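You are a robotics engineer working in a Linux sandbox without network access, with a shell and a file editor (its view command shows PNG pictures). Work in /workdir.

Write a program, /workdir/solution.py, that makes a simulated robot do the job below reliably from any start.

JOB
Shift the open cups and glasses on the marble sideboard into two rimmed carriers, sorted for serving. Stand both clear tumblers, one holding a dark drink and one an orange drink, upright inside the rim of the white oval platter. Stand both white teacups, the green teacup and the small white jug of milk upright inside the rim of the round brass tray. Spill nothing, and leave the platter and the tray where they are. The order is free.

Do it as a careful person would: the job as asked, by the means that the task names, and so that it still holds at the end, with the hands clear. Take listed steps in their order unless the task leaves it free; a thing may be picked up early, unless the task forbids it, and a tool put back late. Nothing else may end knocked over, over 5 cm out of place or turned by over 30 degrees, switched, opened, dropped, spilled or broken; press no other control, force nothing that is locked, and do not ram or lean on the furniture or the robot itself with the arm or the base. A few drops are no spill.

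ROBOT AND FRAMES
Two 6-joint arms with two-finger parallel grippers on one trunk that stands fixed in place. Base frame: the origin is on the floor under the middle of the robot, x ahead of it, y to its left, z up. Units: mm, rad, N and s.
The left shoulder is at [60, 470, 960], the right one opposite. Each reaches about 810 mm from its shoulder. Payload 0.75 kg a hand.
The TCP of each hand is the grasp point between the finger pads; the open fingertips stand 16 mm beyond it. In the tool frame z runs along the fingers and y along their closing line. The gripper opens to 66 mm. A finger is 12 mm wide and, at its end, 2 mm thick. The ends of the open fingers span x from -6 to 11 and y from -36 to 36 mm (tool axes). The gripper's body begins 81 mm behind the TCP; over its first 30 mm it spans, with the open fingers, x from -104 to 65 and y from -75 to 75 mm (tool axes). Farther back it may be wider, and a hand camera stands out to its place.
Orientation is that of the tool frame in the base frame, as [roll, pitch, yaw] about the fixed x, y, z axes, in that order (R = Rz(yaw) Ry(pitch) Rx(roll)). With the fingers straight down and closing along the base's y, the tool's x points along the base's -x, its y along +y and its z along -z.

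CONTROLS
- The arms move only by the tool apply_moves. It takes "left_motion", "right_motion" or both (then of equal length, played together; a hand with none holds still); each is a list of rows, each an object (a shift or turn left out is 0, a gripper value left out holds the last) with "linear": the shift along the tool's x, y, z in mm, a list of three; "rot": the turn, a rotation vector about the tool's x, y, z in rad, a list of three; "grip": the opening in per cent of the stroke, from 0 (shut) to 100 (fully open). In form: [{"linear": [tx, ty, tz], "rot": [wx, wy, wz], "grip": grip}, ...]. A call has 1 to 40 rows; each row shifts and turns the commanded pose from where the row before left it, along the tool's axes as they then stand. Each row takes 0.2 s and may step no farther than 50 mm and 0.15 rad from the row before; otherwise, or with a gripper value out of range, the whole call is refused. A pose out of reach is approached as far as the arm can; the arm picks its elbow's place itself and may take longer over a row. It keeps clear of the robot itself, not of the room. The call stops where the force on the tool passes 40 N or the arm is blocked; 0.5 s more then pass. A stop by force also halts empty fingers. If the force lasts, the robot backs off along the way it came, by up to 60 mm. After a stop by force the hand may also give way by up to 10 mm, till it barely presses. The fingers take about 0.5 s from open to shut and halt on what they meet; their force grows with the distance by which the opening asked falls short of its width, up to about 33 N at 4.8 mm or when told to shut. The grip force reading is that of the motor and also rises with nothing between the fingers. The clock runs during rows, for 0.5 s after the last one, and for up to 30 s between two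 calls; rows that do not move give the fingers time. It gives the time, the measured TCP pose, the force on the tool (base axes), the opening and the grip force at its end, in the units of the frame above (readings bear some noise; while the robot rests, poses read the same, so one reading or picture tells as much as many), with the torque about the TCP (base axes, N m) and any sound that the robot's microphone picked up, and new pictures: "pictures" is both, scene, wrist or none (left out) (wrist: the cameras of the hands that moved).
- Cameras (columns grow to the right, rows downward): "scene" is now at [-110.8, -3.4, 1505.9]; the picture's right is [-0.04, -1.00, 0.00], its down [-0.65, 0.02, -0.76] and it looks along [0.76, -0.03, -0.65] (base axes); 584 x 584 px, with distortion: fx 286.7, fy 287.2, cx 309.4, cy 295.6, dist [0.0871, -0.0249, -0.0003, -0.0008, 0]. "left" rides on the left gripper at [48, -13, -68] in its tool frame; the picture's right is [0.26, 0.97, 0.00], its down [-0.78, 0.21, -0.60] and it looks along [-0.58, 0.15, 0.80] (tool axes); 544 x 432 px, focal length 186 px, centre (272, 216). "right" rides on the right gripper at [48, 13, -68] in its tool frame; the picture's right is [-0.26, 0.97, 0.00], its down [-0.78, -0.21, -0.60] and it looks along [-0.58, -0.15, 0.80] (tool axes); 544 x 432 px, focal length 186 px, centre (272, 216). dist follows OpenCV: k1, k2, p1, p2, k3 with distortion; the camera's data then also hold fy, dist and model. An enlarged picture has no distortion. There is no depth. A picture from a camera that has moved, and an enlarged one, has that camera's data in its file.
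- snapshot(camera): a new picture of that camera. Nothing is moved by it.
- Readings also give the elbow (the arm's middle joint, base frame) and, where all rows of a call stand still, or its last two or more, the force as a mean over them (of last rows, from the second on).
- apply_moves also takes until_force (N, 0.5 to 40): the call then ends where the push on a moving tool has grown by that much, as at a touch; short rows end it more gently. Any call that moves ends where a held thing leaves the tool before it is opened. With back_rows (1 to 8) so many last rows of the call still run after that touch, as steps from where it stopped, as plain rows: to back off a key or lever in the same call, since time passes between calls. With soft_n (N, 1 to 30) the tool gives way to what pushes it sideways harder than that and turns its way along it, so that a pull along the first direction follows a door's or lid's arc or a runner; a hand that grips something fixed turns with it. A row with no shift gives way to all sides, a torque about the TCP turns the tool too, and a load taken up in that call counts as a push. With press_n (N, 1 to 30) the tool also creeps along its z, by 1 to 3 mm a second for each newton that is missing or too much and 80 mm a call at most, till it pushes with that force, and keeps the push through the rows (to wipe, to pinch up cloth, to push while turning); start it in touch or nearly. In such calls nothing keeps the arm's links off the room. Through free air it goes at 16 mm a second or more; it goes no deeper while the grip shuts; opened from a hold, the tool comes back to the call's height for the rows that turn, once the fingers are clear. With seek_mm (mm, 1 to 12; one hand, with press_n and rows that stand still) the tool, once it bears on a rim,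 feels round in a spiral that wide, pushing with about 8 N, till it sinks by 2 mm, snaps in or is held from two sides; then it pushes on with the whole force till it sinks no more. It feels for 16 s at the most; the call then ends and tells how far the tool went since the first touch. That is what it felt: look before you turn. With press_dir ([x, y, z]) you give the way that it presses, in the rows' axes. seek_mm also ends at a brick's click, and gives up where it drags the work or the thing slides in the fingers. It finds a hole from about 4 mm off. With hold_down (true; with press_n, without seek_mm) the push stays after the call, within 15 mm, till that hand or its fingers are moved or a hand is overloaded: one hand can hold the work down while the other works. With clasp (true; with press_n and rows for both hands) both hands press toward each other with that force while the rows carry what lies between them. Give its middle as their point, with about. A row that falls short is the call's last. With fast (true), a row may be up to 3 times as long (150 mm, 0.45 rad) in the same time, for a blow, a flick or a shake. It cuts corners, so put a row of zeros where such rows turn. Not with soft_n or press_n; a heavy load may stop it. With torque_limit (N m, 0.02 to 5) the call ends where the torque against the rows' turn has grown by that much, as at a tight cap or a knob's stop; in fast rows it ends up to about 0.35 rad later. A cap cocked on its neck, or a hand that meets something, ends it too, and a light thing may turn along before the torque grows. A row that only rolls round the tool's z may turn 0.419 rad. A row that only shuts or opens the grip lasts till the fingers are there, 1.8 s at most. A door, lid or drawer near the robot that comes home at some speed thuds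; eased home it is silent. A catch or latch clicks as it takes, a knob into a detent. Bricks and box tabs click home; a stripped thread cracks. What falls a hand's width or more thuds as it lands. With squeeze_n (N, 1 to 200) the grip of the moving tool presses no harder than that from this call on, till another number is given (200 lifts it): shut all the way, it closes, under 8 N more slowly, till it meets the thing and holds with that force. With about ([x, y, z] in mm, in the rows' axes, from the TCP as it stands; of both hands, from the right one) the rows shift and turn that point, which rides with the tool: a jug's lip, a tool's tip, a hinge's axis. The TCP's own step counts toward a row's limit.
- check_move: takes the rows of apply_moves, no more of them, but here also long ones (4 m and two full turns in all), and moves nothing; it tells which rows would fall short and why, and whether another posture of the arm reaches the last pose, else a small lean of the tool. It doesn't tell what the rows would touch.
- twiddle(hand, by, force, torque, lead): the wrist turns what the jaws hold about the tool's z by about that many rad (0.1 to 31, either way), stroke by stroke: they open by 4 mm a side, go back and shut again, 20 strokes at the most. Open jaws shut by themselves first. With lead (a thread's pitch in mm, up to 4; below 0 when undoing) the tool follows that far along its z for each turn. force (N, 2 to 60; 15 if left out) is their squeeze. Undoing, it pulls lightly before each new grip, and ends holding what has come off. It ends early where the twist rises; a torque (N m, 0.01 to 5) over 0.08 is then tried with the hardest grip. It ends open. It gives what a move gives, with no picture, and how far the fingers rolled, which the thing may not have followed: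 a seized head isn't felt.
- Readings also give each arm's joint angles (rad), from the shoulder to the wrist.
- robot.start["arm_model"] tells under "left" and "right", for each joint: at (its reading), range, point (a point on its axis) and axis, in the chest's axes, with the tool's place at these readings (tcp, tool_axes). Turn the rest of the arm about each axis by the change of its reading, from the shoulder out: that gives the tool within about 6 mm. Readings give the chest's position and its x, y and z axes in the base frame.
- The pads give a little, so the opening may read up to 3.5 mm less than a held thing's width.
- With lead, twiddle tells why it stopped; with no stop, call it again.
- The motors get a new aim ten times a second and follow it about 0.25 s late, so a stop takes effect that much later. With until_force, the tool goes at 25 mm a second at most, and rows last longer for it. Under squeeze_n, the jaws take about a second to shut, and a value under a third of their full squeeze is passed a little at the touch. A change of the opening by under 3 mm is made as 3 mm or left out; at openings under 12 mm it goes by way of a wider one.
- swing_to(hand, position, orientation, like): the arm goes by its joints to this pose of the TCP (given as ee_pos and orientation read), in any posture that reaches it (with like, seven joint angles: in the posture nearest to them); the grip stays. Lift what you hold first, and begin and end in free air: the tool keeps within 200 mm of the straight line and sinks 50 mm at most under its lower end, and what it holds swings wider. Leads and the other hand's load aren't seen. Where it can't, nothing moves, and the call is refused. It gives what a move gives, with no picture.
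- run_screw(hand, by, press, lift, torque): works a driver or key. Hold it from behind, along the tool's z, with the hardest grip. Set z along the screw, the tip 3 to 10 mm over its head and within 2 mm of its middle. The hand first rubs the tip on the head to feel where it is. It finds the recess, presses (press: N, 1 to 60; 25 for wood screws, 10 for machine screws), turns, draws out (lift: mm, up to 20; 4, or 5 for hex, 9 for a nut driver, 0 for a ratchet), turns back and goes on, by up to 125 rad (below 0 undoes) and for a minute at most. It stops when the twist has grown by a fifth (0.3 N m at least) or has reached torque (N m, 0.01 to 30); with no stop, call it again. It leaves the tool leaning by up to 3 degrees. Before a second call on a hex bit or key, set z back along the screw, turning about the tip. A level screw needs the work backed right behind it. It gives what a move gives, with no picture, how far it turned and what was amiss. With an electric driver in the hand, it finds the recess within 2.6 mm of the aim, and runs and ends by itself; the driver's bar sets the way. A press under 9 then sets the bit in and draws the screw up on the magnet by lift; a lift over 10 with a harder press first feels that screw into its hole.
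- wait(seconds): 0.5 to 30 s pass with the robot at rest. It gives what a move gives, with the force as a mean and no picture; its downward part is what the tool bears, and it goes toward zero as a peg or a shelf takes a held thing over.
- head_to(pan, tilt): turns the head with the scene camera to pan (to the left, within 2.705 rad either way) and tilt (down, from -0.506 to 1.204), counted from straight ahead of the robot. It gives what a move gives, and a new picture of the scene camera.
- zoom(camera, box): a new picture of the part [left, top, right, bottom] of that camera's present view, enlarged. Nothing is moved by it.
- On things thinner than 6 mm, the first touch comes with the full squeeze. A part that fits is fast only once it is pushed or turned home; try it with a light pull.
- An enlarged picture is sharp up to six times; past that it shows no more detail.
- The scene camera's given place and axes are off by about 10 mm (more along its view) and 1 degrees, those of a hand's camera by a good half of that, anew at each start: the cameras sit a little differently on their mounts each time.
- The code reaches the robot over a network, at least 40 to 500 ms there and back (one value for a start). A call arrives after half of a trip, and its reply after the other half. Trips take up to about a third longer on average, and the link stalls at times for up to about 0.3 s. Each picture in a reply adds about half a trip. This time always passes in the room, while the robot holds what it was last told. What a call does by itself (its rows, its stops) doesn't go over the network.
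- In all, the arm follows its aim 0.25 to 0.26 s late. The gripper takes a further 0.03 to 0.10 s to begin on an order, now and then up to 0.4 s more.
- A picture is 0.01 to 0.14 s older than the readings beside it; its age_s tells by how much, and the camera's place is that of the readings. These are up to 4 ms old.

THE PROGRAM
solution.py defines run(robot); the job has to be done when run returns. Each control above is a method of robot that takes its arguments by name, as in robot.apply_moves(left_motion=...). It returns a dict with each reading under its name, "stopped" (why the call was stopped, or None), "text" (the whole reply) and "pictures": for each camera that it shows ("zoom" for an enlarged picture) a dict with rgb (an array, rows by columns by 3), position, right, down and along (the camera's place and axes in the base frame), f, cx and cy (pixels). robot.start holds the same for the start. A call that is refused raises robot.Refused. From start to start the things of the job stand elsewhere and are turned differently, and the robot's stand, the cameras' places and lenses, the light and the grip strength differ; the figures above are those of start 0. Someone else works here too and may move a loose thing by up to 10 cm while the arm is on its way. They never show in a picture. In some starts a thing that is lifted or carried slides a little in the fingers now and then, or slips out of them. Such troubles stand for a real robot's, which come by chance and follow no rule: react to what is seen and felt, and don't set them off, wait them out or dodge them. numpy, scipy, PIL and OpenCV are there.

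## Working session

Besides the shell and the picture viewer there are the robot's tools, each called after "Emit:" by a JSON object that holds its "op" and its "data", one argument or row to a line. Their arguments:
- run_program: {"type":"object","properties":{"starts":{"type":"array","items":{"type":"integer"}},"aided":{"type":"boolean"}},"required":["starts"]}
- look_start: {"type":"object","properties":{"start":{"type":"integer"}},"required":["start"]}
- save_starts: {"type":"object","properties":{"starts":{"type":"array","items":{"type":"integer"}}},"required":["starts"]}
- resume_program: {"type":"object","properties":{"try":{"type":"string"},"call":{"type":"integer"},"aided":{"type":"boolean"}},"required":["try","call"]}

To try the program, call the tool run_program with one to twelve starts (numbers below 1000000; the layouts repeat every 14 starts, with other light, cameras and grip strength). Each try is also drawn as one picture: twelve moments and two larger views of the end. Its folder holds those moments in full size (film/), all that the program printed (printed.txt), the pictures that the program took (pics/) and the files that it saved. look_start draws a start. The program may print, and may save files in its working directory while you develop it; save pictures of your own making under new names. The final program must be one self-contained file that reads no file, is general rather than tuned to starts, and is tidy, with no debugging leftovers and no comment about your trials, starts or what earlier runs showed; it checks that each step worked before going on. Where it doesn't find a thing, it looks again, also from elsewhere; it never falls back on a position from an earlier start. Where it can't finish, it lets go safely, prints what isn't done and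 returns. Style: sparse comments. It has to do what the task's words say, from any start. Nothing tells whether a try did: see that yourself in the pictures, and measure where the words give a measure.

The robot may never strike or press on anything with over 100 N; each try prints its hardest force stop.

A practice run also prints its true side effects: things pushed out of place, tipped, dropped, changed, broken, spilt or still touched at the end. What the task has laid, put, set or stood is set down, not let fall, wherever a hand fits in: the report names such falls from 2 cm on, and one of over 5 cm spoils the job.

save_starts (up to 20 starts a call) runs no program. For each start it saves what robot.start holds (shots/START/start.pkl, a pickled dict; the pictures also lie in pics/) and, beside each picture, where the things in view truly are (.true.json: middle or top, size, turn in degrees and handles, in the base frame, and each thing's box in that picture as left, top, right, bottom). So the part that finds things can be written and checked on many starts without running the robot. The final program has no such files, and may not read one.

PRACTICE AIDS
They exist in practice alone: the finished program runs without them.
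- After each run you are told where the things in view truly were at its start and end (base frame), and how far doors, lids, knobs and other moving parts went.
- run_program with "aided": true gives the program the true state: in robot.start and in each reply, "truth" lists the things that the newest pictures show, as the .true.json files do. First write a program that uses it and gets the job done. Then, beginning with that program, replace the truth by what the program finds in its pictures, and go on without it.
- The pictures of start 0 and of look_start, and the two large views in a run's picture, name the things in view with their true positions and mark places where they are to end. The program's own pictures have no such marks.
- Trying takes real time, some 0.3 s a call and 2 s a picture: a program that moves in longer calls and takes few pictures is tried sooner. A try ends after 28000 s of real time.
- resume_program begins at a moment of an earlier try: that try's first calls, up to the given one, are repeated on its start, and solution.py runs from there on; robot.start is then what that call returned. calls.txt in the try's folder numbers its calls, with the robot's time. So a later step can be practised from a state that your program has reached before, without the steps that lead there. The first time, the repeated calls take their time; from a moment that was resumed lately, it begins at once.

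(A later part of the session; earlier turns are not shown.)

View /tmp/m.png

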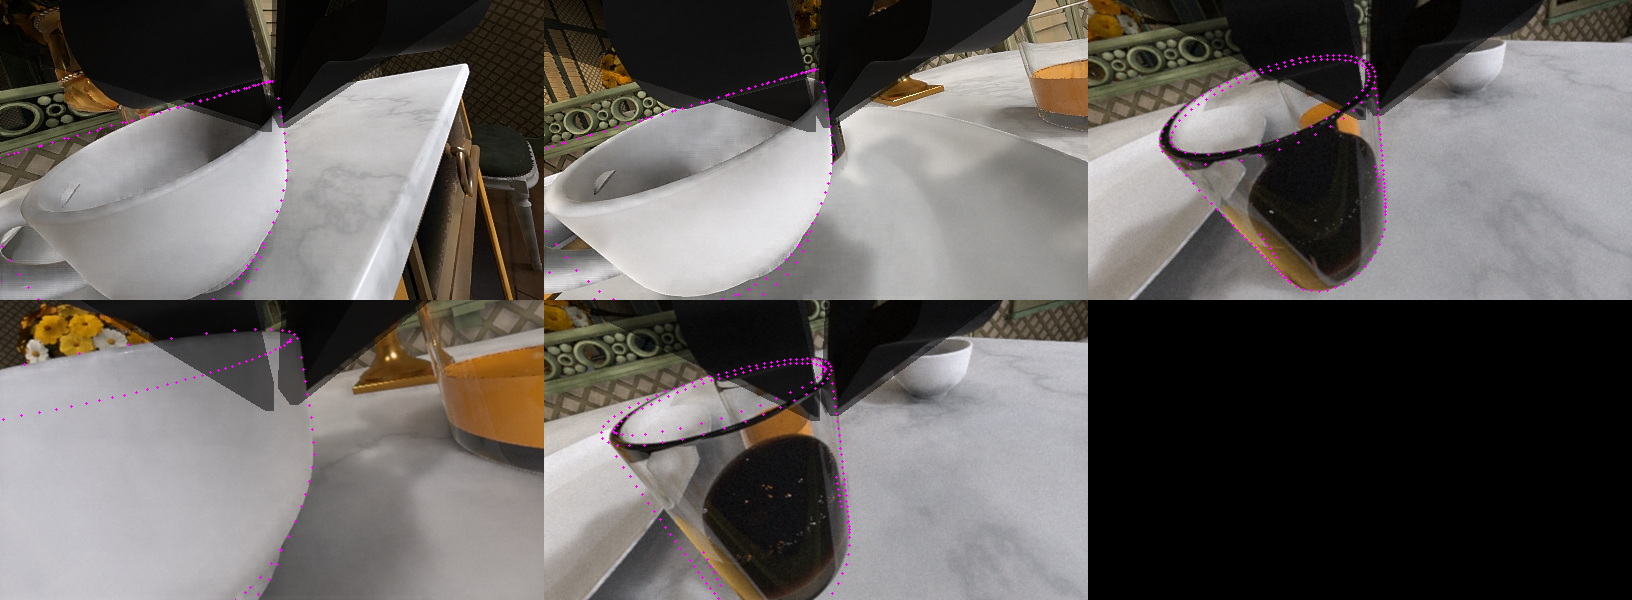

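```bash
cd /workdir && ls && wc -l src/* && cat src/a_head.py src/b_vision.py
```

```text
__pycache__
base.py
build.sh
bundle.pkl
bundle.py
cupS.pkl
dev.py
e1.py
e2.py
e3.py
e4.py
fingerfit.py
fric.pkl
hg.py
jugS.pkl
kin.py
lay.py
lg.sh
mont.py
pics
plot.py
pt.py
runs
sc.py
shapefit.py
shots
show_layouts.py
solution.py
src
src_v1
start0
tr.sh
vs.py
vt.py
x1.py
x2.py
   62 src/a_head.py
  324 src/b_vision.py
  173 src/c_arm.py
  111 src/d_hand.py
  212 src/e_survey.py
  215 src/f_plan.py
  258 src/g_shift.py
   21 src/z_debug.py
 1376 total
"""Shift two tumblers onto the platter, and three teacups and the milk jug onto the brass tray.

All vessels are wider than the gripper, so each is pinched by its wall at the rim. Edge models of
the vessels and carriers are fitted to enlarged pictures: the head camera maps the sideboard and
guides the setting down, the hand camera guides the grasp and shows how the vessel hangs.
"""
from copy import copy
from itertools import pairwise, permutations, product

import cv2
import numpy as np
from scipy.interpolate import CubicSpline, PchipInterpolator
from scipy.ndimage import distance_transform_edt, map_coordinates, maximum_filter
from scipy.sparse import coo_matrix
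from scipy.sparse.csgraph import dijkstra
from scipy.spatial.transform import Rotation

TOP = 930.0
STROKE = 66.0
ROUNDS = 20
UP = np.array([0.0, 0.0, 1.0])
DEG = np.pi / 180
HEADINGS = np.arange(0, 360, 5) * DEG


def unit(v):
    return v / np.maximum(np.linalg.norm(v, axis=-1, keepdims=True), 1e-9)


def turn(rotvec):
    return Rotation.from_rotvec(rotvec).as_matrix()


def rotvec(R):
    return Rotation.from_matrix(R).as_rotvec()


def about(axis, angle):
    """Rotation matrices about a coordinate axis, for one angle or an array of them."""
    c, s = np.cos(angle), np.sin(angle)
    R = np.zeros(np.shape(angle) + (3, 3))
    i, j = (axis + 1) % 3, (axis + 2) % 3
    R[..., axis, axis] = 1
    R[..., i, i] = R[..., j, j] = c
    R[..., j, i], R[..., i, j] = s, -s
    return R


def wrap(angle):
    return (angle + np.pi) % (2 * np.pi) - np.pi


def heading(R):
    return np.arctan2(R[1, 0], R[0, 0])


def bearing(v):
    return np.arctan2(v[..., 1], v[..., 0])


def polar(r, angle, z=0.0):
    return np.stack(np.broadcast_arrays(r * np.cos(angle), r * np.sin(angle), z), -1)


# ---------------------------------------------------------------- shapes

def distance_field(inside):
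    body = inside(*np.mgrid[0:330.0, -30:600.0])
    return (distance_transform_edt(~body) - distance_transform_edt(body)).astype(np.float32)


def look_up(field, r, z):
    return field[r.clip(0, len(field) - 1).astype(int), (z + 30.5).clip(0, field.shape[1] - 1).astype(int)]


def joined(parts):
    return tuple(np.concatenate(v) for v in zip(*parts))


class Solid:
    """A body turned about z, given by (height, radius) pairs from its foot up."""

    berth, span = 14.0, 180.0

    def __init__(self, name, wall):
        z, r = np.array(wall, float).T
        self.name, self.wall = name, PchipInterpolator(z, r)
        self.height, self.radius, self.foot = z[-1], r.max(), r[0]
        self.field = distance_field(lambda r, z: (z <= self.height) & (r <= self.wall(z.clip(0, self.height))))

    def distance(self, P):
        return look_up(self.field, np.hypot(P[..., 0], P[..., 1]), P[..., 2])

    def depth(self, P, eye):
        """How deep each sight line from the eye through P runs into the body, and where along it."""
        z = np.linspace(0, self.height, 40)
        t = (z - P[:, 2:]) / (eye[2] - P[:, 2:] + 1e-6)
        xy = P[:, None, :2] + t[..., None] * (eye[:2] - P[:, None, :2])
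        return self.wall(z) - np.hypot(xy[..., 0], xy[..., 1]), t


class Vessel(Solid):
    """It has a rounded lip, perhaps a spout towards -x and a handle towards +x."""

    berth, span = 8.0, 80.0

    def __init__(self, name, wall, lip, pinch, spout=(0, 0), handle=None, inner=()):
        super().__init__(name, wall)
        self.spout, self.inner, self.handle = spout, inner, None
        self.lip_r, self.lip_z, self.lip_half = lip
        self.pinch_depth, self.pinch_lean = pinch
        z, a = np.linspace(0, self.height, 5)[:, None], np.arange(12) * np.pi / 6
        self.skin = polar(self.wall(z), a, z).reshape(-1, 3)
        if handle:
            knots, self.handle_half = handle
            u, z = np.array(knots, float).T
            self.handle = CubicSpline(np.linspace(0, 1, len(u)), np.c_[u, 0 * u, z])
            self.loop = self.handle(np.linspace(0.2, 0.8, 4))
            self.skin = np.r_[self.skin, self.loop + [self.handle_half, 0, 0]]

    def distance(self, P):
        body = super().distance(P)
        if self.handle is None:
            return body
        return np.minimum(body, np.linalg.norm(P[..., None, :] - self.loop, axis=-1).min(-1) - self.handle_half - 2)

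    def lip(self, a):
        bulge = np.exp(-(wrap(a - np.pi) / 0.5) ** 2)
        return polar(self.lip_r + self.spout[0] * bulge, a, self.lip_z + self.spout[1] * bulge)

    def hidden(self, P, eye, margin):
        depth, t = self.depth(P, eye)
        return ((t > 0) & (t < 1) & (depth > margin)).any(1)

    def lip_edges(self, eye):
        a = np.arange(0, 2 * np.pi, 4.5 / self.lip_r)
        P, T = self.lip(a), unit(self.lip(a + 0.01) - self.lip(a - 0.01))
        n = unit(np.cross(T, P - eye))
        n = np.r_[n, -n]
        keep = n[:, 2] > (-2 if self.inner else -0.3)
        return (np.r_[P, P] + self.lip_half * n)[keep], np.r_[T, T][keep]

    def wall_edges(self, eye):
        facing, far = np.arctan2(eye[1], eye[0]), np.hypot(eye[0], eye[1]) + 1e-6
        z = np.arange(1, self.height - (16 if self.spout[0] else 4), 0.1)
        r, slope = self.wall(z), self.wall(z, 1)
        cos = (r + slope * (eye[2] - z)) / far
        z, r, slope, cos = (v[np.abs(cos) < 1] for v in (z, r, slope, cos))
        a = facing + np.linspace(-1.3, 1.3, int(self.foot * 0.7))
        P, T = [polar(self.foot, a, 0.5)], [polar(1, a + np.pi / 2)]
        for side in (-1, 1) if len(z) else ():
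            a = facing + side * np.arccos(cos)
            Q = polar(r, a, z)
            along = np.r_[0, np.linalg.norm(np.diff(Q, axis=0), axis=1).cumsum()]
            pick = np.unique(along // 3.5, return_index=True)[1]
            P.append(Q[pick])
            T.append(unit(np.cross(polar(1, a, -slope), Q - eye))[pick])
        P, T = np.concatenate(P), np.concatenate(T)
        keep = ~self.hidden(P, eye, 0.5)
        return P[keep], T[keep]

    def drink_edges(self, eye):
        r, low, high = self.inner
        facing, cos = np.arctan2(eye[1], eye[0]), min(1, r / np.hypot(eye[0], eye[1]))
        z = np.arange(low, high, 4.0)
        P = np.concatenate([polar(r, facing + side * np.arccos(cos), z) for side in (-1, 1)])
        return P, np.tile(UP, (len(P), 1))

    def handle_edges(self, eye):
        t = np.linspace(0, 1, int(self.handle(0.5)[0] / 3))
        C, T = self.handle(t), unit(self.handle(t, 1))
        n = self.handle_half * unit(np.cross(T, C - eye))
        P, T = np.r_[C + n, C - n], np.r_[T, T]
        keep = ~self.hidden(P, eye, -1) & (np.hypot(P[:, 0], P[:, 1]) > self.wall(P[:, 2]) + 3)
        return P[keep], T[keep]

    def body_edges(self, eye):
        return joined([self.lip_edges(eye), self.wall_edges(eye)] + ([self.drink_edges(eye)] if self.inner else []))

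    def edges(self, eye):
        return joined([self.body_edges(eye)] + ([] if self.handle is None else [self.handle_edges(eye)]))


class Carrier:
    """An oval dish; flat is the share of its width that its level floor takes up."""

    berth, span = 0.0, 180.0

    def __init__(self, name, axes, height, floor, flat):
        self.name, self.axes, self.height, self.floor, self.flat = name, np.array(axes), height, floor, flat
        r_rim = min(axes)
        self.field = distance_field(
            lambda r, z: (r <= r_rim + 1) & (z <= np.interp(r, [flat * r_rim, r_rim], [floor, height])))

    def share(self, P):
        return np.linalg.norm(P[..., :2] / self.axes, axis=-1)

    def distance(self, P):
        return look_up(self.field, self.share(P) * self.axes.min(), P[..., 2])

    def edges(self, eye):
        a = np.linspace(0, 2 * np.pi, 160, endpoint=False)
        scale = np.r_[self.axes, 1]
        return polar(1, a, self.height - 0.8) * scale, unit(polar(1, a + np.pi / 2) * scale)


CUP = Vessel('teacup',
             [(0, 21.7), (4, 21.5), (7, 24.4), (12, 29), (20, 34.7), (30, 39.4), (45, 41.6), (62, 43.3)],
             (41.9, 61, 1.1), (26, 6 * DEG),
             handle=([(43, 48.5), (54.8, 52.9), (63.5, 44), (61.5, 32.3), (49.2, 24), (36.9, 19.5)], 4.4))
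JUG = Vessel('milk jug',
             [(0, 26.8), (4, 29), (10, 30.8), (20, 34.1), (32, 37.2), (45, 36.5), (60, 32.9), (75, 30.1),
              (86, 29.4), (99, 30.4)],
             (28.9, 98.2, 1.1), (25, 2 * DEG), spout=(5, 1),
             handle=([(24, 84.5), (41.6, 87.4), (63, 80.9), (72, 61.9), (63.9, 44.3), (52, 32.8),
                      (36.3, 25.6)], 5.4))
TUMBLER = Vessel('tumbler', [(0, 34.9), (4, 35.2), (92, 39.7)], (38.7, 91.1, 1.2), (33, 3 * DEG),
                 inner=(33.3, 14, 36))
TRAY = Carrier('brass tray', (163.6, 163.6), 25, 3, 0.85)
PLATTER = Carrier('platter', (180.0, 124.2), 27.7, 6, 0.53)
WIDE_URN = Solid('wide urn', [(0, 54), (12, 52), (30, 22), (88, 16), (100, 48), (123, 85), (148, 99), (236, 100),
                              (245, 150), (280, 173), (340, 179), (400, 155), (460, 95), (480, 20)])
TALL_URN = Solid('tall urn', [(0, 53), (14, 51), (30, 22), (85, 15), (97, 45), (120, 76), (145, 86), (246, 88),
                              (255, 115), (290, 138), (350, 146), (420, 137), (480, 98), (510, 20)])
WANTED = {TUMBLER: 2, CUP: 3, JUG: 1}
KILOS = {TUMBLER: 0.36, CUP: 0.21, JUG: 0.33}
CARRIER_OF = {TUMBLER: PLATTER, CUP: TRAY, JUG: TRAY}


# ---------------------------------------------------------------- pictures

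class View:
    """An undistorted picture with its camera and a map of its oriented edges."""

    def __init__(self, picture, eye=None, axes=None):
        self.rgb = picture['rgb']
        self.eye = np.array(picture['position'], float) if eye is None else eye
        self.axes = camera_axes(picture) if axes is None else axes
        self.f, self.centre = picture['f'], np.array([picture['cx'], picture['cy']]) - 0.5
        self.free = np.ones(self.rgb.shape[:2], np.uint8)
        self.log = np.log(self.rgb.astype(np.float32) + 25)
        self.field, self.floor = edge_field(self.log, 1.2)

    def project(self, P):
        d = (P - self.eye) @ self.axes
        return self.centre + self.f * d[..., :2] / np.maximum(d[..., 2:], 1.0)

    def scale(self, p):
        return self.f / max((p - self.eye) @ self.axes[:, 2], 20.0)

    def shows(self, uv):
        return self.sample(self.free, uv, 0) > 0

    @staticmethod
    def sample(image, uv, order=1):
        return map_coordinates(image, [uv[..., 1], uv[..., 0]], order=order)

    def trace(self, P, T):
        """Pixels and edge normals of model edges, and which of them are in sight."""
        uv = self.project(P)
        t = unit(self.project(P + 0.1 * T) - uv)
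        return uv, np.stack([-t[..., 1], t[..., 0]], -1), self.shows(uv)

    def profile(self, uv, normal, offsets):
        """Edge energy across each model edge, less the energy along it."""
        at = uv[:, None] + offsets[:, None] * normal[:, None]
        cos2, sin2 = normal[:, :1] ** 2 - normal[:, 1:] ** 2, 2 * normal[:, :1] * normal[:, 1:]
        a, b, total = (self.sample(channel, at) for channel in self.field)
        return (4 * (a * cos2 + b * sin2) - 3 * total).clip(0)

    def nearest_edges(self, uv, normal, reach):
        offsets = np.arange(-reach - 1, reach + 1.01, 0.5)
        e = self.profile(uv, normal, offsets)
        before, here, after = e[:, :-2], e[:, 1:-1], e[:, 2:]
        strength = here / (here + self.floor) * ((here >= before) & (here > after))
        rank = strength * here ** 0.1 * np.exp(-(offsets[1:-1] / reach) ** 2)
        i, j = np.arange(len(uv)), rank.argmax(1)
        bend = np.maximum(2 * here - before - after, 1e-12)[i, j]
        shift = np.clip(0.25 * (after - before)[i, j] / bend, -0.25, 0.25)
        return offsets[1:-1][j] + shift, strength[i, j]

    def support(self, P, T, slack=1.5):
        """Edge evidence, from 0 to 1, at each model edge point that is in sight."""
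        uv, normal, seen = self.trace(P, T)
        offset, strength = self.nearest_edges(uv[seen], normal[seen], 2 * slack)
        return strength * np.exp(-(offset / slack) ** 4 / 2)

    def block(self, middles, radii):
        for p, r in zip(middles, radii):
            cv2.circle(self.free, tuple(int(v) for v in self.project(p).clip(-9999, 9999)), int(r * self.scale(p)), 0, -1)

    def colour(self, P):
        uv = self.project(P)
        uv = uv[self.shows(uv)]
        return np.stack([self.sample(self.rgb[..., k], uv, 0) for k in range(3)], -1).astype(float)

    def from_above(self, image, z, low, high, step):
        """The picture laid on a level plane: rows along x, columns along y."""
        x, y = np.meshgrid(np.arange(low[0], high[0], step), np.arange(low[1], high[1], step), indexing='ij')
        uv = self.project(np.stack([x, y, np.full_like(x, z)], -1)).astype(np.float32)
        return cv2.remap(image, uv[..., 0], uv[..., 1], cv2.INTER_LINEAR, borderMode=cv2.BORDER_REPLICATE), uv


def camera_axes(picture):
    return Rotation.from_matrix(np.array([picture[k] for k in ('right', 'down', 'along')]).T).as_matrix()


def edge_field(image, sigma):
    image = cv2.GaussianBlur(image, (0, 0), sigma)
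    gx, gy = cv2.Sobel(image, cv2.CV_32F, 1, 0) / 8, cv2.Sobel(image, cv2.CV_32F, 0, 1) / 8
    xx, yy, xy = (gx * gx).mean(2), (gy * gy).mean(2), (gx * gy).mean(2)
    return (xx - yy, 2 * xy, xx + yy), float(np.clip(4 * np.percentile(xx + yy, 35), 8e-6, 1e-4))


def ring_places(view, axes, z, low, high, scales, count, yaws=(0.0,)):
    """The likeliest places of a level ring of known size, as (score, middle, yaw)."""
    step, pad = max(axes) / 100 + 0.9, max(scales) * max(axes) + 8
    low, high = np.array(low[:2]) - pad, np.array(high[:2]) + pad
    blur = max(0.45 * step * view.scale(np.r_[(low + high) / 2, z]), 0.5)
    flat, uv = view.from_above(cv2.GaussianBlur(view.log, (0, 0), blur), z, low, high, step)
    (a, b, total), floor = edge_field(flat, 0.7)
    weight = view.shows(uv) / (total + 2 * floor)
    a, b = (cv2.GaussianBlur((v * weight).astype(np.float32), (0, 0), 0.9) for v in (a, b))
    half, t = int(pad / step), np.linspace(0, 2 * np.pi, 720, endpoint=False)
    tries = [(s, yaw) for s in scales for yaw in yaws]
    maps = []
    for s, yaw in tries:
        cell = np.round(polar(s, t) * np.r_[axes, 0] @ about(2, yaw).T / step).astype(int) + half
        normal = np.arctan2(np.sin(t) * axes[0], np.cos(t) * axes[1]) + yaw
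        score = 0
        for field, value in ((a, -np.cos(2 * normal)), (b, np.sin(2 * normal))):
            kernel = np.zeros((2 * half + 1,) * 2, np.float32)
            np.add.at(kernel, (cell[:, 0], cell[:, 1]), value / len(t))
            score = score + cv2.filter2D(field, -1, kernel)
        maps.append(score[half:-half, half:-half])
    best, which = np.max(maps, 0), np.argmax(maps, 0)
    peaks = np.argwhere(best == maximum_filter(best, int(10 / step) * 2 + 1))
    places = []
    for i, j in sorted(peaks, key=lambda ij: -best[tuple(ij)])[:count]:
        s, yaw = tries[which[i, j]]
        on_plane = np.r_[low + step * (np.array([i, j]) + half), z]
        places.append((float(best[i, j]), view.eye + (on_plane - view.eye) / s, yaw))
    return places


def placed_edges(view, edges, p, R):
    P, T = edges(R.T @ (view.eye - p))
    return P @ R.T + p, T @ R.T


def fit_pose(view, edges, p, R, spread, reaches, pivot=0.0, upright=None):
    """Draw model edges onto the picture's edges. spread: how far each of six freedoms may stray."""
    stiff = 1 / np.asarray(spread, float) ** 2
    start, start_R = p + pivot * R[:, 2], R if upright is None else upright
    for reach in reaches:
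        middle = p + pivot * R[:, 2]
        reach = max(reach * view.scale(middle), 1.5)
        P, T = placed_edges(view, edges, p, R)
        uv, normal, seen = view.trace(P, T)
        if seen.sum() < 12:
            break
        P, uv, normal = P[seen], uv[seen], normal[seen]
        offset, strength = view.nearest_edges(uv, normal, reach)
        g = np.stack([((view.project(P + 0.01 * e) - uv) * normal).sum(1) / 0.01 for e in np.eye(3)], 1)
        J = np.c_[g, np.cross(P - middle, g)]
        strayed = np.r_[middle - start, rotvec(R @ start_R.T)]
        step = np.zeros(6)
        for _ in range(4):
            w = strength / (1 + ((offset - J @ step) / (0.4 * reach)) ** 2) ** 2 / (0.7 * reach) ** 2
            step = np.linalg.solve(J.T @ (J * w[:, None]) + np.diag(stiff), J.T @ (w * offset) - stiff * strayed)
        R = turn(step[3:]) @ R
        p = middle + step[:3] - pivot * R[:, 2]
    return p, R


def handle_votes(view, shape, p, R):
    """For each heading, how well the picture bears out a handle (and spout) there; 0 where it is hidden."""
    votes = []
    slack = max(1.5, 1.2 * view.scale(p))
    for yaw in HEADINGS:
        Q = R @ about(2, yaw - heading(R))
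        vote = (view.support(*placed_edges(view, shape.handle_edges, p, Q), slack) - 0.3).sum()
        if shape.spout[0]:
            vote += 0.5 * view.support(*placed_edges(view, shape.lip_edges, p, Q), slack).sum()
        votes.append(vote)
    return np.array(votes)
```

```bash
cd /workdir && cat src/c_arm.py src/d_hand.py
```

```text
# ---------------------------------------------------------------- arms

FINGER_BALLS = [(2, 1.5, 11, 6), (1.5, 4.5, 0, 8.5), (0, 8, -14, 12), (0, 12, -30, 16), (12, 15, -52, 18),
                (-12, 15, -52, 18), (0, 14, -70, 22)]
HAND_BALLS = ([(x, y, -90, 19) for x in (-14, 14) for y in (-60, -30, 0, 30, 60)]
              + [(0, 0, -120, 34), (0, 0, -160, 33), (0, 0, -200, 38), (55, 0, -76, 24), (-48, 0, -130, 20),
                 (-83, 0, -119, 31)])


class Trouble(Exception):
    """A step did not go as planned."""


def hand_axes(yaw, tilt):
    """Fingers down and leaning by tilt towards yaw, closing level."""
    return about(2, yaw) @ about(1, np.pi - tilt)


def eased(knots, pace):
    """Evenly timed samples along a polyline, with soft ends. pace: the largest step of each column."""
    knots = np.asarray(knots, float)
    steps = np.diff(knots, axis=0) / pace
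    time = np.r_[0, np.cumsum(np.linalg.norm(steps, axis=1) + 1e-6)]
    n = int(np.ceil(time[-1]))
    at = np.r_[0, 0, np.linspace(0, time[-1], n + 1), time[-1], time[-1]]
    path = np.stack([np.interp(at, time, column) for column in knots.T], 1)
    return ((path[:-2] + path[1:-1] + path[2:]) / 3)[1:]


class Arm:
    """One arm, led by poses as they are read. Its aim runs ahead of them by each joint's friction."""

    def __init__(self, robot, side):
        self.robot, self.side, self.sign = robot, side, 1 if side == 'left' else -1
        model = robot.start['arm_model'][side]
        point = np.array(model['point'])
        self.shoulder = point[1] + robot.start['chest position']
        self.upper, self.fore, self.hand = (np.linalg.norm(b - a) for a, b in (
            (point[1], point[3]), (point[3], point[5]), (point[5], np.array(model['tcp']))))
        self.trim, self.load, self.offset = np.zeros((2, 6)), 0.0, np.zeros(3)
        self.read(robot.start)
        self.aim = self.p, self.R

    def read(self, reply):
        self.reply = reply
        self.p = np.array(reply[self.side + '_ee_pos'], float)
        self.R = Rotation.from_euler('xyz', reply[self.side + '_orientation']).as_matrix()
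        self.opening = reply[self.side + '_opening']

    def anchor(self):
        """Make the commanded pose known by setting it to the present one."""
        self.aim = self.p, self.R
        try:
            self.read(self.robot.swing_to(hand=self.side, position=self.p.tolist(),
                                          orientation=list(self.reply[self.side + '_orientation']),
                                          like=list(self.reply[self.side + '_joint angles'])))
        except self.robot.Refused:
            pass

    def joints(self, p, R):
        x, y, z = np.moveaxis(p - self.hand * R[..., 2] - self.shoulder, -1, 0)
        cos = (x * x + y * y + z * z - self.upper ** 2 - self.fore ** 2) / (2 * self.upper * self.fore)
        waist, bend = np.arctan2(y, x), np.arccos(np.clip(cos, -1, 1))
        lift = (np.arctan2(np.hypot(x, y), z)
                - np.arctan2(self.fore * np.sin(bend), self.upper + self.fore * np.cos(bend)))
        W = about(1, -lift - bend) @ about(2, -waist) @ R
        return np.stack([waist, lift, bend, np.arctan2(W[..., 1, 2], W[..., 0, 2]),
                         np.arccos(np.clip(W[..., 2, 2], -1, 1)), np.arctan2(W[..., 2, 1], -W[..., 2, 0])], -1)

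    def elbow(self, q):
        return self.shoulder + polar(self.upper * np.sin(q[..., 1]), q[..., 0], self.upper * np.cos(q[..., 1]))

    def pose(self, q):
        F = about(2, q[..., 0]) @ about(1, q[..., 1] + q[..., 2])
        R = F @ about(2, q[..., 3]) @ about(1, q[..., 4]) @ about(2, q[..., 5])
        return self.elbow(q) + self.fore * F[..., 2] + self.hand * R[..., 2], R

    @staticmethod
    def leeway(q):
        """How far the joints are, in rad, from a straight arm, a straight wrist and their stops."""
        return np.min([q[..., 2] - 0.3, 2.6 - q[..., 2], q[..., 4] - 0.35, 2.15 - q[..., 4],
                       2.0 - np.abs(q[..., 3]), 2.7 - np.abs(q[..., 5])], 0)

    def balls(self, p, R, opening):
        """Middles and radii of balls that cover fingers, hand and forearm; the finger balls come first."""
        fingers = [(x, side * (opening / 2 + y), z, r) for side in (-1, 1) for x, y, z, r in FINGER_BALLS]
        hand = np.array(fingers + HAND_BALLS)
        wrist, elbow = p - self.hand * R[..., 2], self.elbow(self.joints(p, R))
        forearm = wrist[..., None, :] + np.array([[0.15], [0.35], [0.6], [0.85]]) * (elbow - wrist)[..., None, :]
        middles = p[..., None, :] + hand[:, :3] @ np.swapaxes(R, -1, -2)
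        return np.concatenate([middles, forearm], -2), np.r_[hand[:, 3], 42, 40, 30, 32]

    def lags(self, q):
        """How far each joint rests from its aim after turning up (first row) or down (second row)."""
        p, R = self.pose(q)
        lever = np.linalg.norm((p - 110 * R[:, 2] - self.shoulder)[:2]) / 1000
        lags = np.array([[-0.17, -0.4 + 1.1 * lever, -0.15, -0.22, -0.25, -0.25],
                         [0.17, 0.05 + 4.7 * lever, 1.0, 0.22, 0.4, 0.25]])
        sag = self.load * np.array([0, 3.6 * lever, 0.3, 0, 0.9, 0])
        return (lags + sag) * DEG + self.trim

    def follow(self, P, R, learn=True, **options):
        goals = self.joints(P, R)
        q = self.joints(self.p, self.R)
        lag, way, aims = q - self.joints(*self.aim), np.zeros(6), []
        for goal in goals:
            share = 1 - np.exp(-np.abs(goal - q) / (0.25 * DEG))
            lag = lag + share * (np.where(goal > q, *self.lags(goal)) - lag)
            way += share * (np.sign(goal - q) - way)
            q = goal
            aims.append(self.pose(goal - lag))
        rows = []
        for p, Q in aims:
            shift, twist = p - self.aim[0], rotvec(self.aim[1].T @ Q)
            n = int(max(np.linalg.norm(shift) / 49, np.linalg.norm(twist) / 0.148)) + 1
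            for k in range(n):
                axes = self.aim[1] @ turn(twist * k / n)
                rows.append({'linear': (shift @ axes / n).tolist(), 'rot': (twist / n).tolist()})
            self.aim = p, Q
        self.send(rows, **options)
        note('follow', self.side, self.load, 'miss', self.p - P[-1], 'q', goals[-1] / DEG, 'dq*10', 10 * (self.joints(self.p, self.R) - q) / DEG, 'way', way, 'F', self.reply[self.side + '_force'], self.reply['clock'])  #dbg
        if learn:
            now = self.joints(self.p, self.R)
            for j in np.flatnonzero(np.abs(way) > 0.75):
                k = int(way[j] < 0)
                self.trim[k, j] = np.clip(self.trim[k, j] + 0.5 * (now - q)[j], -DEG, DEG)

    def send(self, rows, grip=None):
        if grip is not None:
            rows[0]['grip'] = float(np.clip(100 * grip / STROKE, 0, 100))
        for k in range(0, len(rows), 40):
            try:
                self.read(self.robot.apply_moves(**{self.side + '_motion': rows[k:k + 40]}))
                why = self.reply['stopped']
            except self.robot.Refused as refusal:
                why = str(refusal)
            if why:
                self.anchor()
                raise Trouble(f'the {self.side} arm was stopped: {why}')

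    def move(self, p, R, speed=20.0, **options):
        """A straight move; speed in mm a row."""
        path = eased([np.r_[self.p, 0, 0, 0], np.r_[p, rotvec(R @ self.R.T)]], speed * np.r_[1, 1, 1, [0.004] * 3])
        self.follow(path[:, :3], turn(path[:, 3:]) @ self.R, **options)

    def settle(self, p, R, speed=12.0, within=2.0, **options):
        self.move(p, R, speed, **options)
        for _ in range(3):
            if np.linalg.norm(self.p - p) < within:
                break
            self.move(p, R, speed)

    def tucked(self, waist):
        """The joint angles of the arm drawn in, clear above the cups and short of the flowers."""
        return self.joints(np.r_[self.shoulder[:2], 0] + polar(200, waist, TOP + 200), hand_axes(waist, 25 * DEG))

    def sweep(self, knots):
        return self.pose(eased(knots, [0.1, 0.08, 0.1, 0.12, 0.12, 0.14]))

    def tour(self, knots, **options):
        self.follow(*self.sweep([self.joints(self.p, self.R), *knots]), **options)

    def park(self, **options):
        self.tour([self.tucked(self.joints(self.p, self.R)[0]), self.tucked(self.sign * 60 * DEG)], **options)

    def nudge(self, shift):
        self.aim = self.aim[0] + shift, self.aim[1]
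        self.send([{'linear': (shift @ self.aim[1]).tolist()}])

    def grip(self, width):
        self.send([{}], grip=width)


# ---------------------------------------------------------------- hand cameras

def finger_outline(opening, side):
    """The three straight edges that outline a fingertip in the hand camera: start, way and length."""
    y = side * opening / 2
    return ((np.array([7.0, y + side * 2.3, 16.2]), np.array([0.2, side * 0.44, -1]), 25),
            (np.array([7.0, y, 16.2]), np.array([-1.0, 0, 0]), 9.6),
            (np.array([-2.6, y, 16.2]), np.array([-0.35, side * 0.1, -1]), 45))


class HandCamera:
    """Finds its own place on the hand from the open fingertips, and masks the fingers."""

    def __init__(self, arm):
        self.arm, picture = arm, arm.robot.start['pictures'][arm.side]
        self.given = arm.R.T @ (np.array(picture['position']) - arm.p)
        self.eye, self.axes = self.given, arm.R.T @ camera_axes(picture)
        self.backdrop, self.samples = picture['rgb'].mean(2), 0

    def calibrate(self, picture):
        self.backdrop = np.maximum(self.backdrop, picture['rgb'].mean(2))
        self.samples += 1
        grey, view = cv2.GaussianBlur(self.backdrop, (0, 0), 0.7), View(picture, self.given, self.axes)
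        P, T = [], []
        for side in (-1, 1):
            for (start, way, length), sense in zip(finger_outline(STROKE, side), (1, -1, -1)):
                P.append(start + np.outer(np.linspace(1.2, length - 1, 12), way))
                T.append(np.tile(side * sense * way, (12, 1)))
        P, T, shift = np.concatenate(P), np.concatenate(T), np.zeros(3)
        for step, n, gap, most in ((1.2, 12, 1.5, 50), (0.25, 8, 0.8, 150)):
            shifts = shift + step * np.mgrid[-n:n + 1, -n:n + 1, -n:n + 1].reshape(3, -1).T
            uv, normal, _ = view.trace(P + shifts[:, None], T)
            contrast = view.sample(grey, uv - gap * normal) - view.sample(grey, uv + gap * normal)
            shift = shifts[np.minimum(contrast, most).mean(1).argmax()]
        self.eye = self.given - shift

    def view(self, picture):
        arm = self.arm
        view = View(picture, arm.p + arm.R @ self.eye, arm.R @ self.axes)
        for side in (-1, 1):
            (a, a_way, _), _, (b, b_way, _) = finger_outline(arm.opening, side)
            uv = view.project(arm.p + np.array([a + 30 * a_way, a, b, b + 30 * b_way]) @ arm.R.T)
            uv[[0, 3]] = uv[[1, 2]] + 3000 * unit(uv[[0, 3]] - uv[[1, 2]])
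            cv2.fillPoly(view.free, [uv.round().astype(np.int32)], 0)
        view.free = cv2.erode(view.free, np.ones((9, 9), np.uint8))
        return view

    def look(self):
        picture = self.arm.robot.snapshot(camera=self.arm.side)['pictures'][self.arm.side]
        if self.arm.opening > STROKE - 1 and self.samples < 2:
            self.calibrate(picture)
        return self.view(picture)

    def scout(self, shapes, known):
        """Swing the hand over the sideboard: (shape, place) for each likely vessel besides the known ones."""
        arm, hints = self.arm, []
        for waist in arm.sign * np.array([35, 10, -15, -40]) * DEG:
            arm.tour([arm.tucked(waist)], grip=STROKE)
            view = self.look()
            view.block([v.p + arm.offset + v.shape.height / 2 * UP for v in known], [45] * len(known))
            for shape in shapes:
                score, p, R = search(view, shape, np.r_[arm.shoulder[:2], TOP] + polar(420, waist), np.eye(3), 150)
                note('scout', arm.side, waist / DEG, shape.name, score, p - arm.offset, rotvec(R) / DEG)  #dbg
                if score > 0.55:
                    hints.append((shape, np.r_[(p - arm.offset)[:2], TOP]))
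        arm.park()
        return hints


def evidence(view, shape, p, R):
    """How well the picture bears out the lip and the wall of a vessel, each from 0 to 1."""
    slack = max(1.5, 0.9 * view.scale(p + shape.lip_z * R[:, 2]))
    found = [view.support(*placed_edges(view, edges, p, R), slack) for edges in (shape.lip_edges, shape.wall_edges)]
    return np.array([votes.sum() / max(len(votes), 12) for votes in found])


def scored(view, shape, p, R):
    return evidence(view, shape, p, R) @ [0.65, 0.35], p, R


def refine(view, shape, p, R, shift, tilt, reaches=(4, 3, 2, 1.5, 1), upright=None):
    spread = [shift] * 3 + [tilt, tilt, 1e-3 if shape.handle is None else 0.1]
    return fit_pose(view, shape.edges, p, R, spread, reaches, shape.lip_z, upright)


def search(view, shape, p, R, span):
    """The best fit of a vessel within span of a guess, allowing for a leaning hand: score, p, R."""
    lip, guesses = p + shape.lip_z * R[:, 2], []
    for tilt in [np.zeros(3), *polar(4.5 * DEG, np.arange(6) * np.pi / 3)]:
        Q, leant = turn(tilt) @ R, copy(view)
        leant.eye, leant.axes = Q.T @ (view.eye - lip), Q.T @ view.axes
        scales = np.linalg.norm(leant.eye) / (np.linalg.norm(leant.eye) + np.arange(-24, 25, 8))
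        for score, place, _ in ring_places(leant, (shape.lip_r,) * 2, 0, (-span, -span), (span, span), scales, 2):
            guesses.append((score, lip + Q @ (place - shape.lip_z * UP), Q))
    fits = [refine(view, shape, q, Q, 20, 4 * DEG, upright=R)
            for _, q, Q in sorted(guesses, key=lambda guess: -guess[0])[:7]]
    return max((scored(view, shape, *fit) for fit in fits), key=lambda fit: fit[0])


def hang_fit(view, shape, p, R):
    return scored(view, shape, *refine(view, shape, p, R, 6, 6 * DEG, (6, 4, 3, 2, 1.5, 1)))


def slides(arm, p, R):
    """Poses that a vessel at p, R may have taken by swinging, drooping and sinking in the fingers."""
    outward = unit(np.cross(UP, p - arm.p))
    for swing, droop, sink in product((0, -7, 7, -14, 14), (0, 8), (0, 7, 14)):
        Q = turn(droop * DEG * outward) @ turn(swing * DEG * arm.R[:, 1])
        yield arm.p + Q @ (p - arm.p) - sink * UP, Q @ R
```

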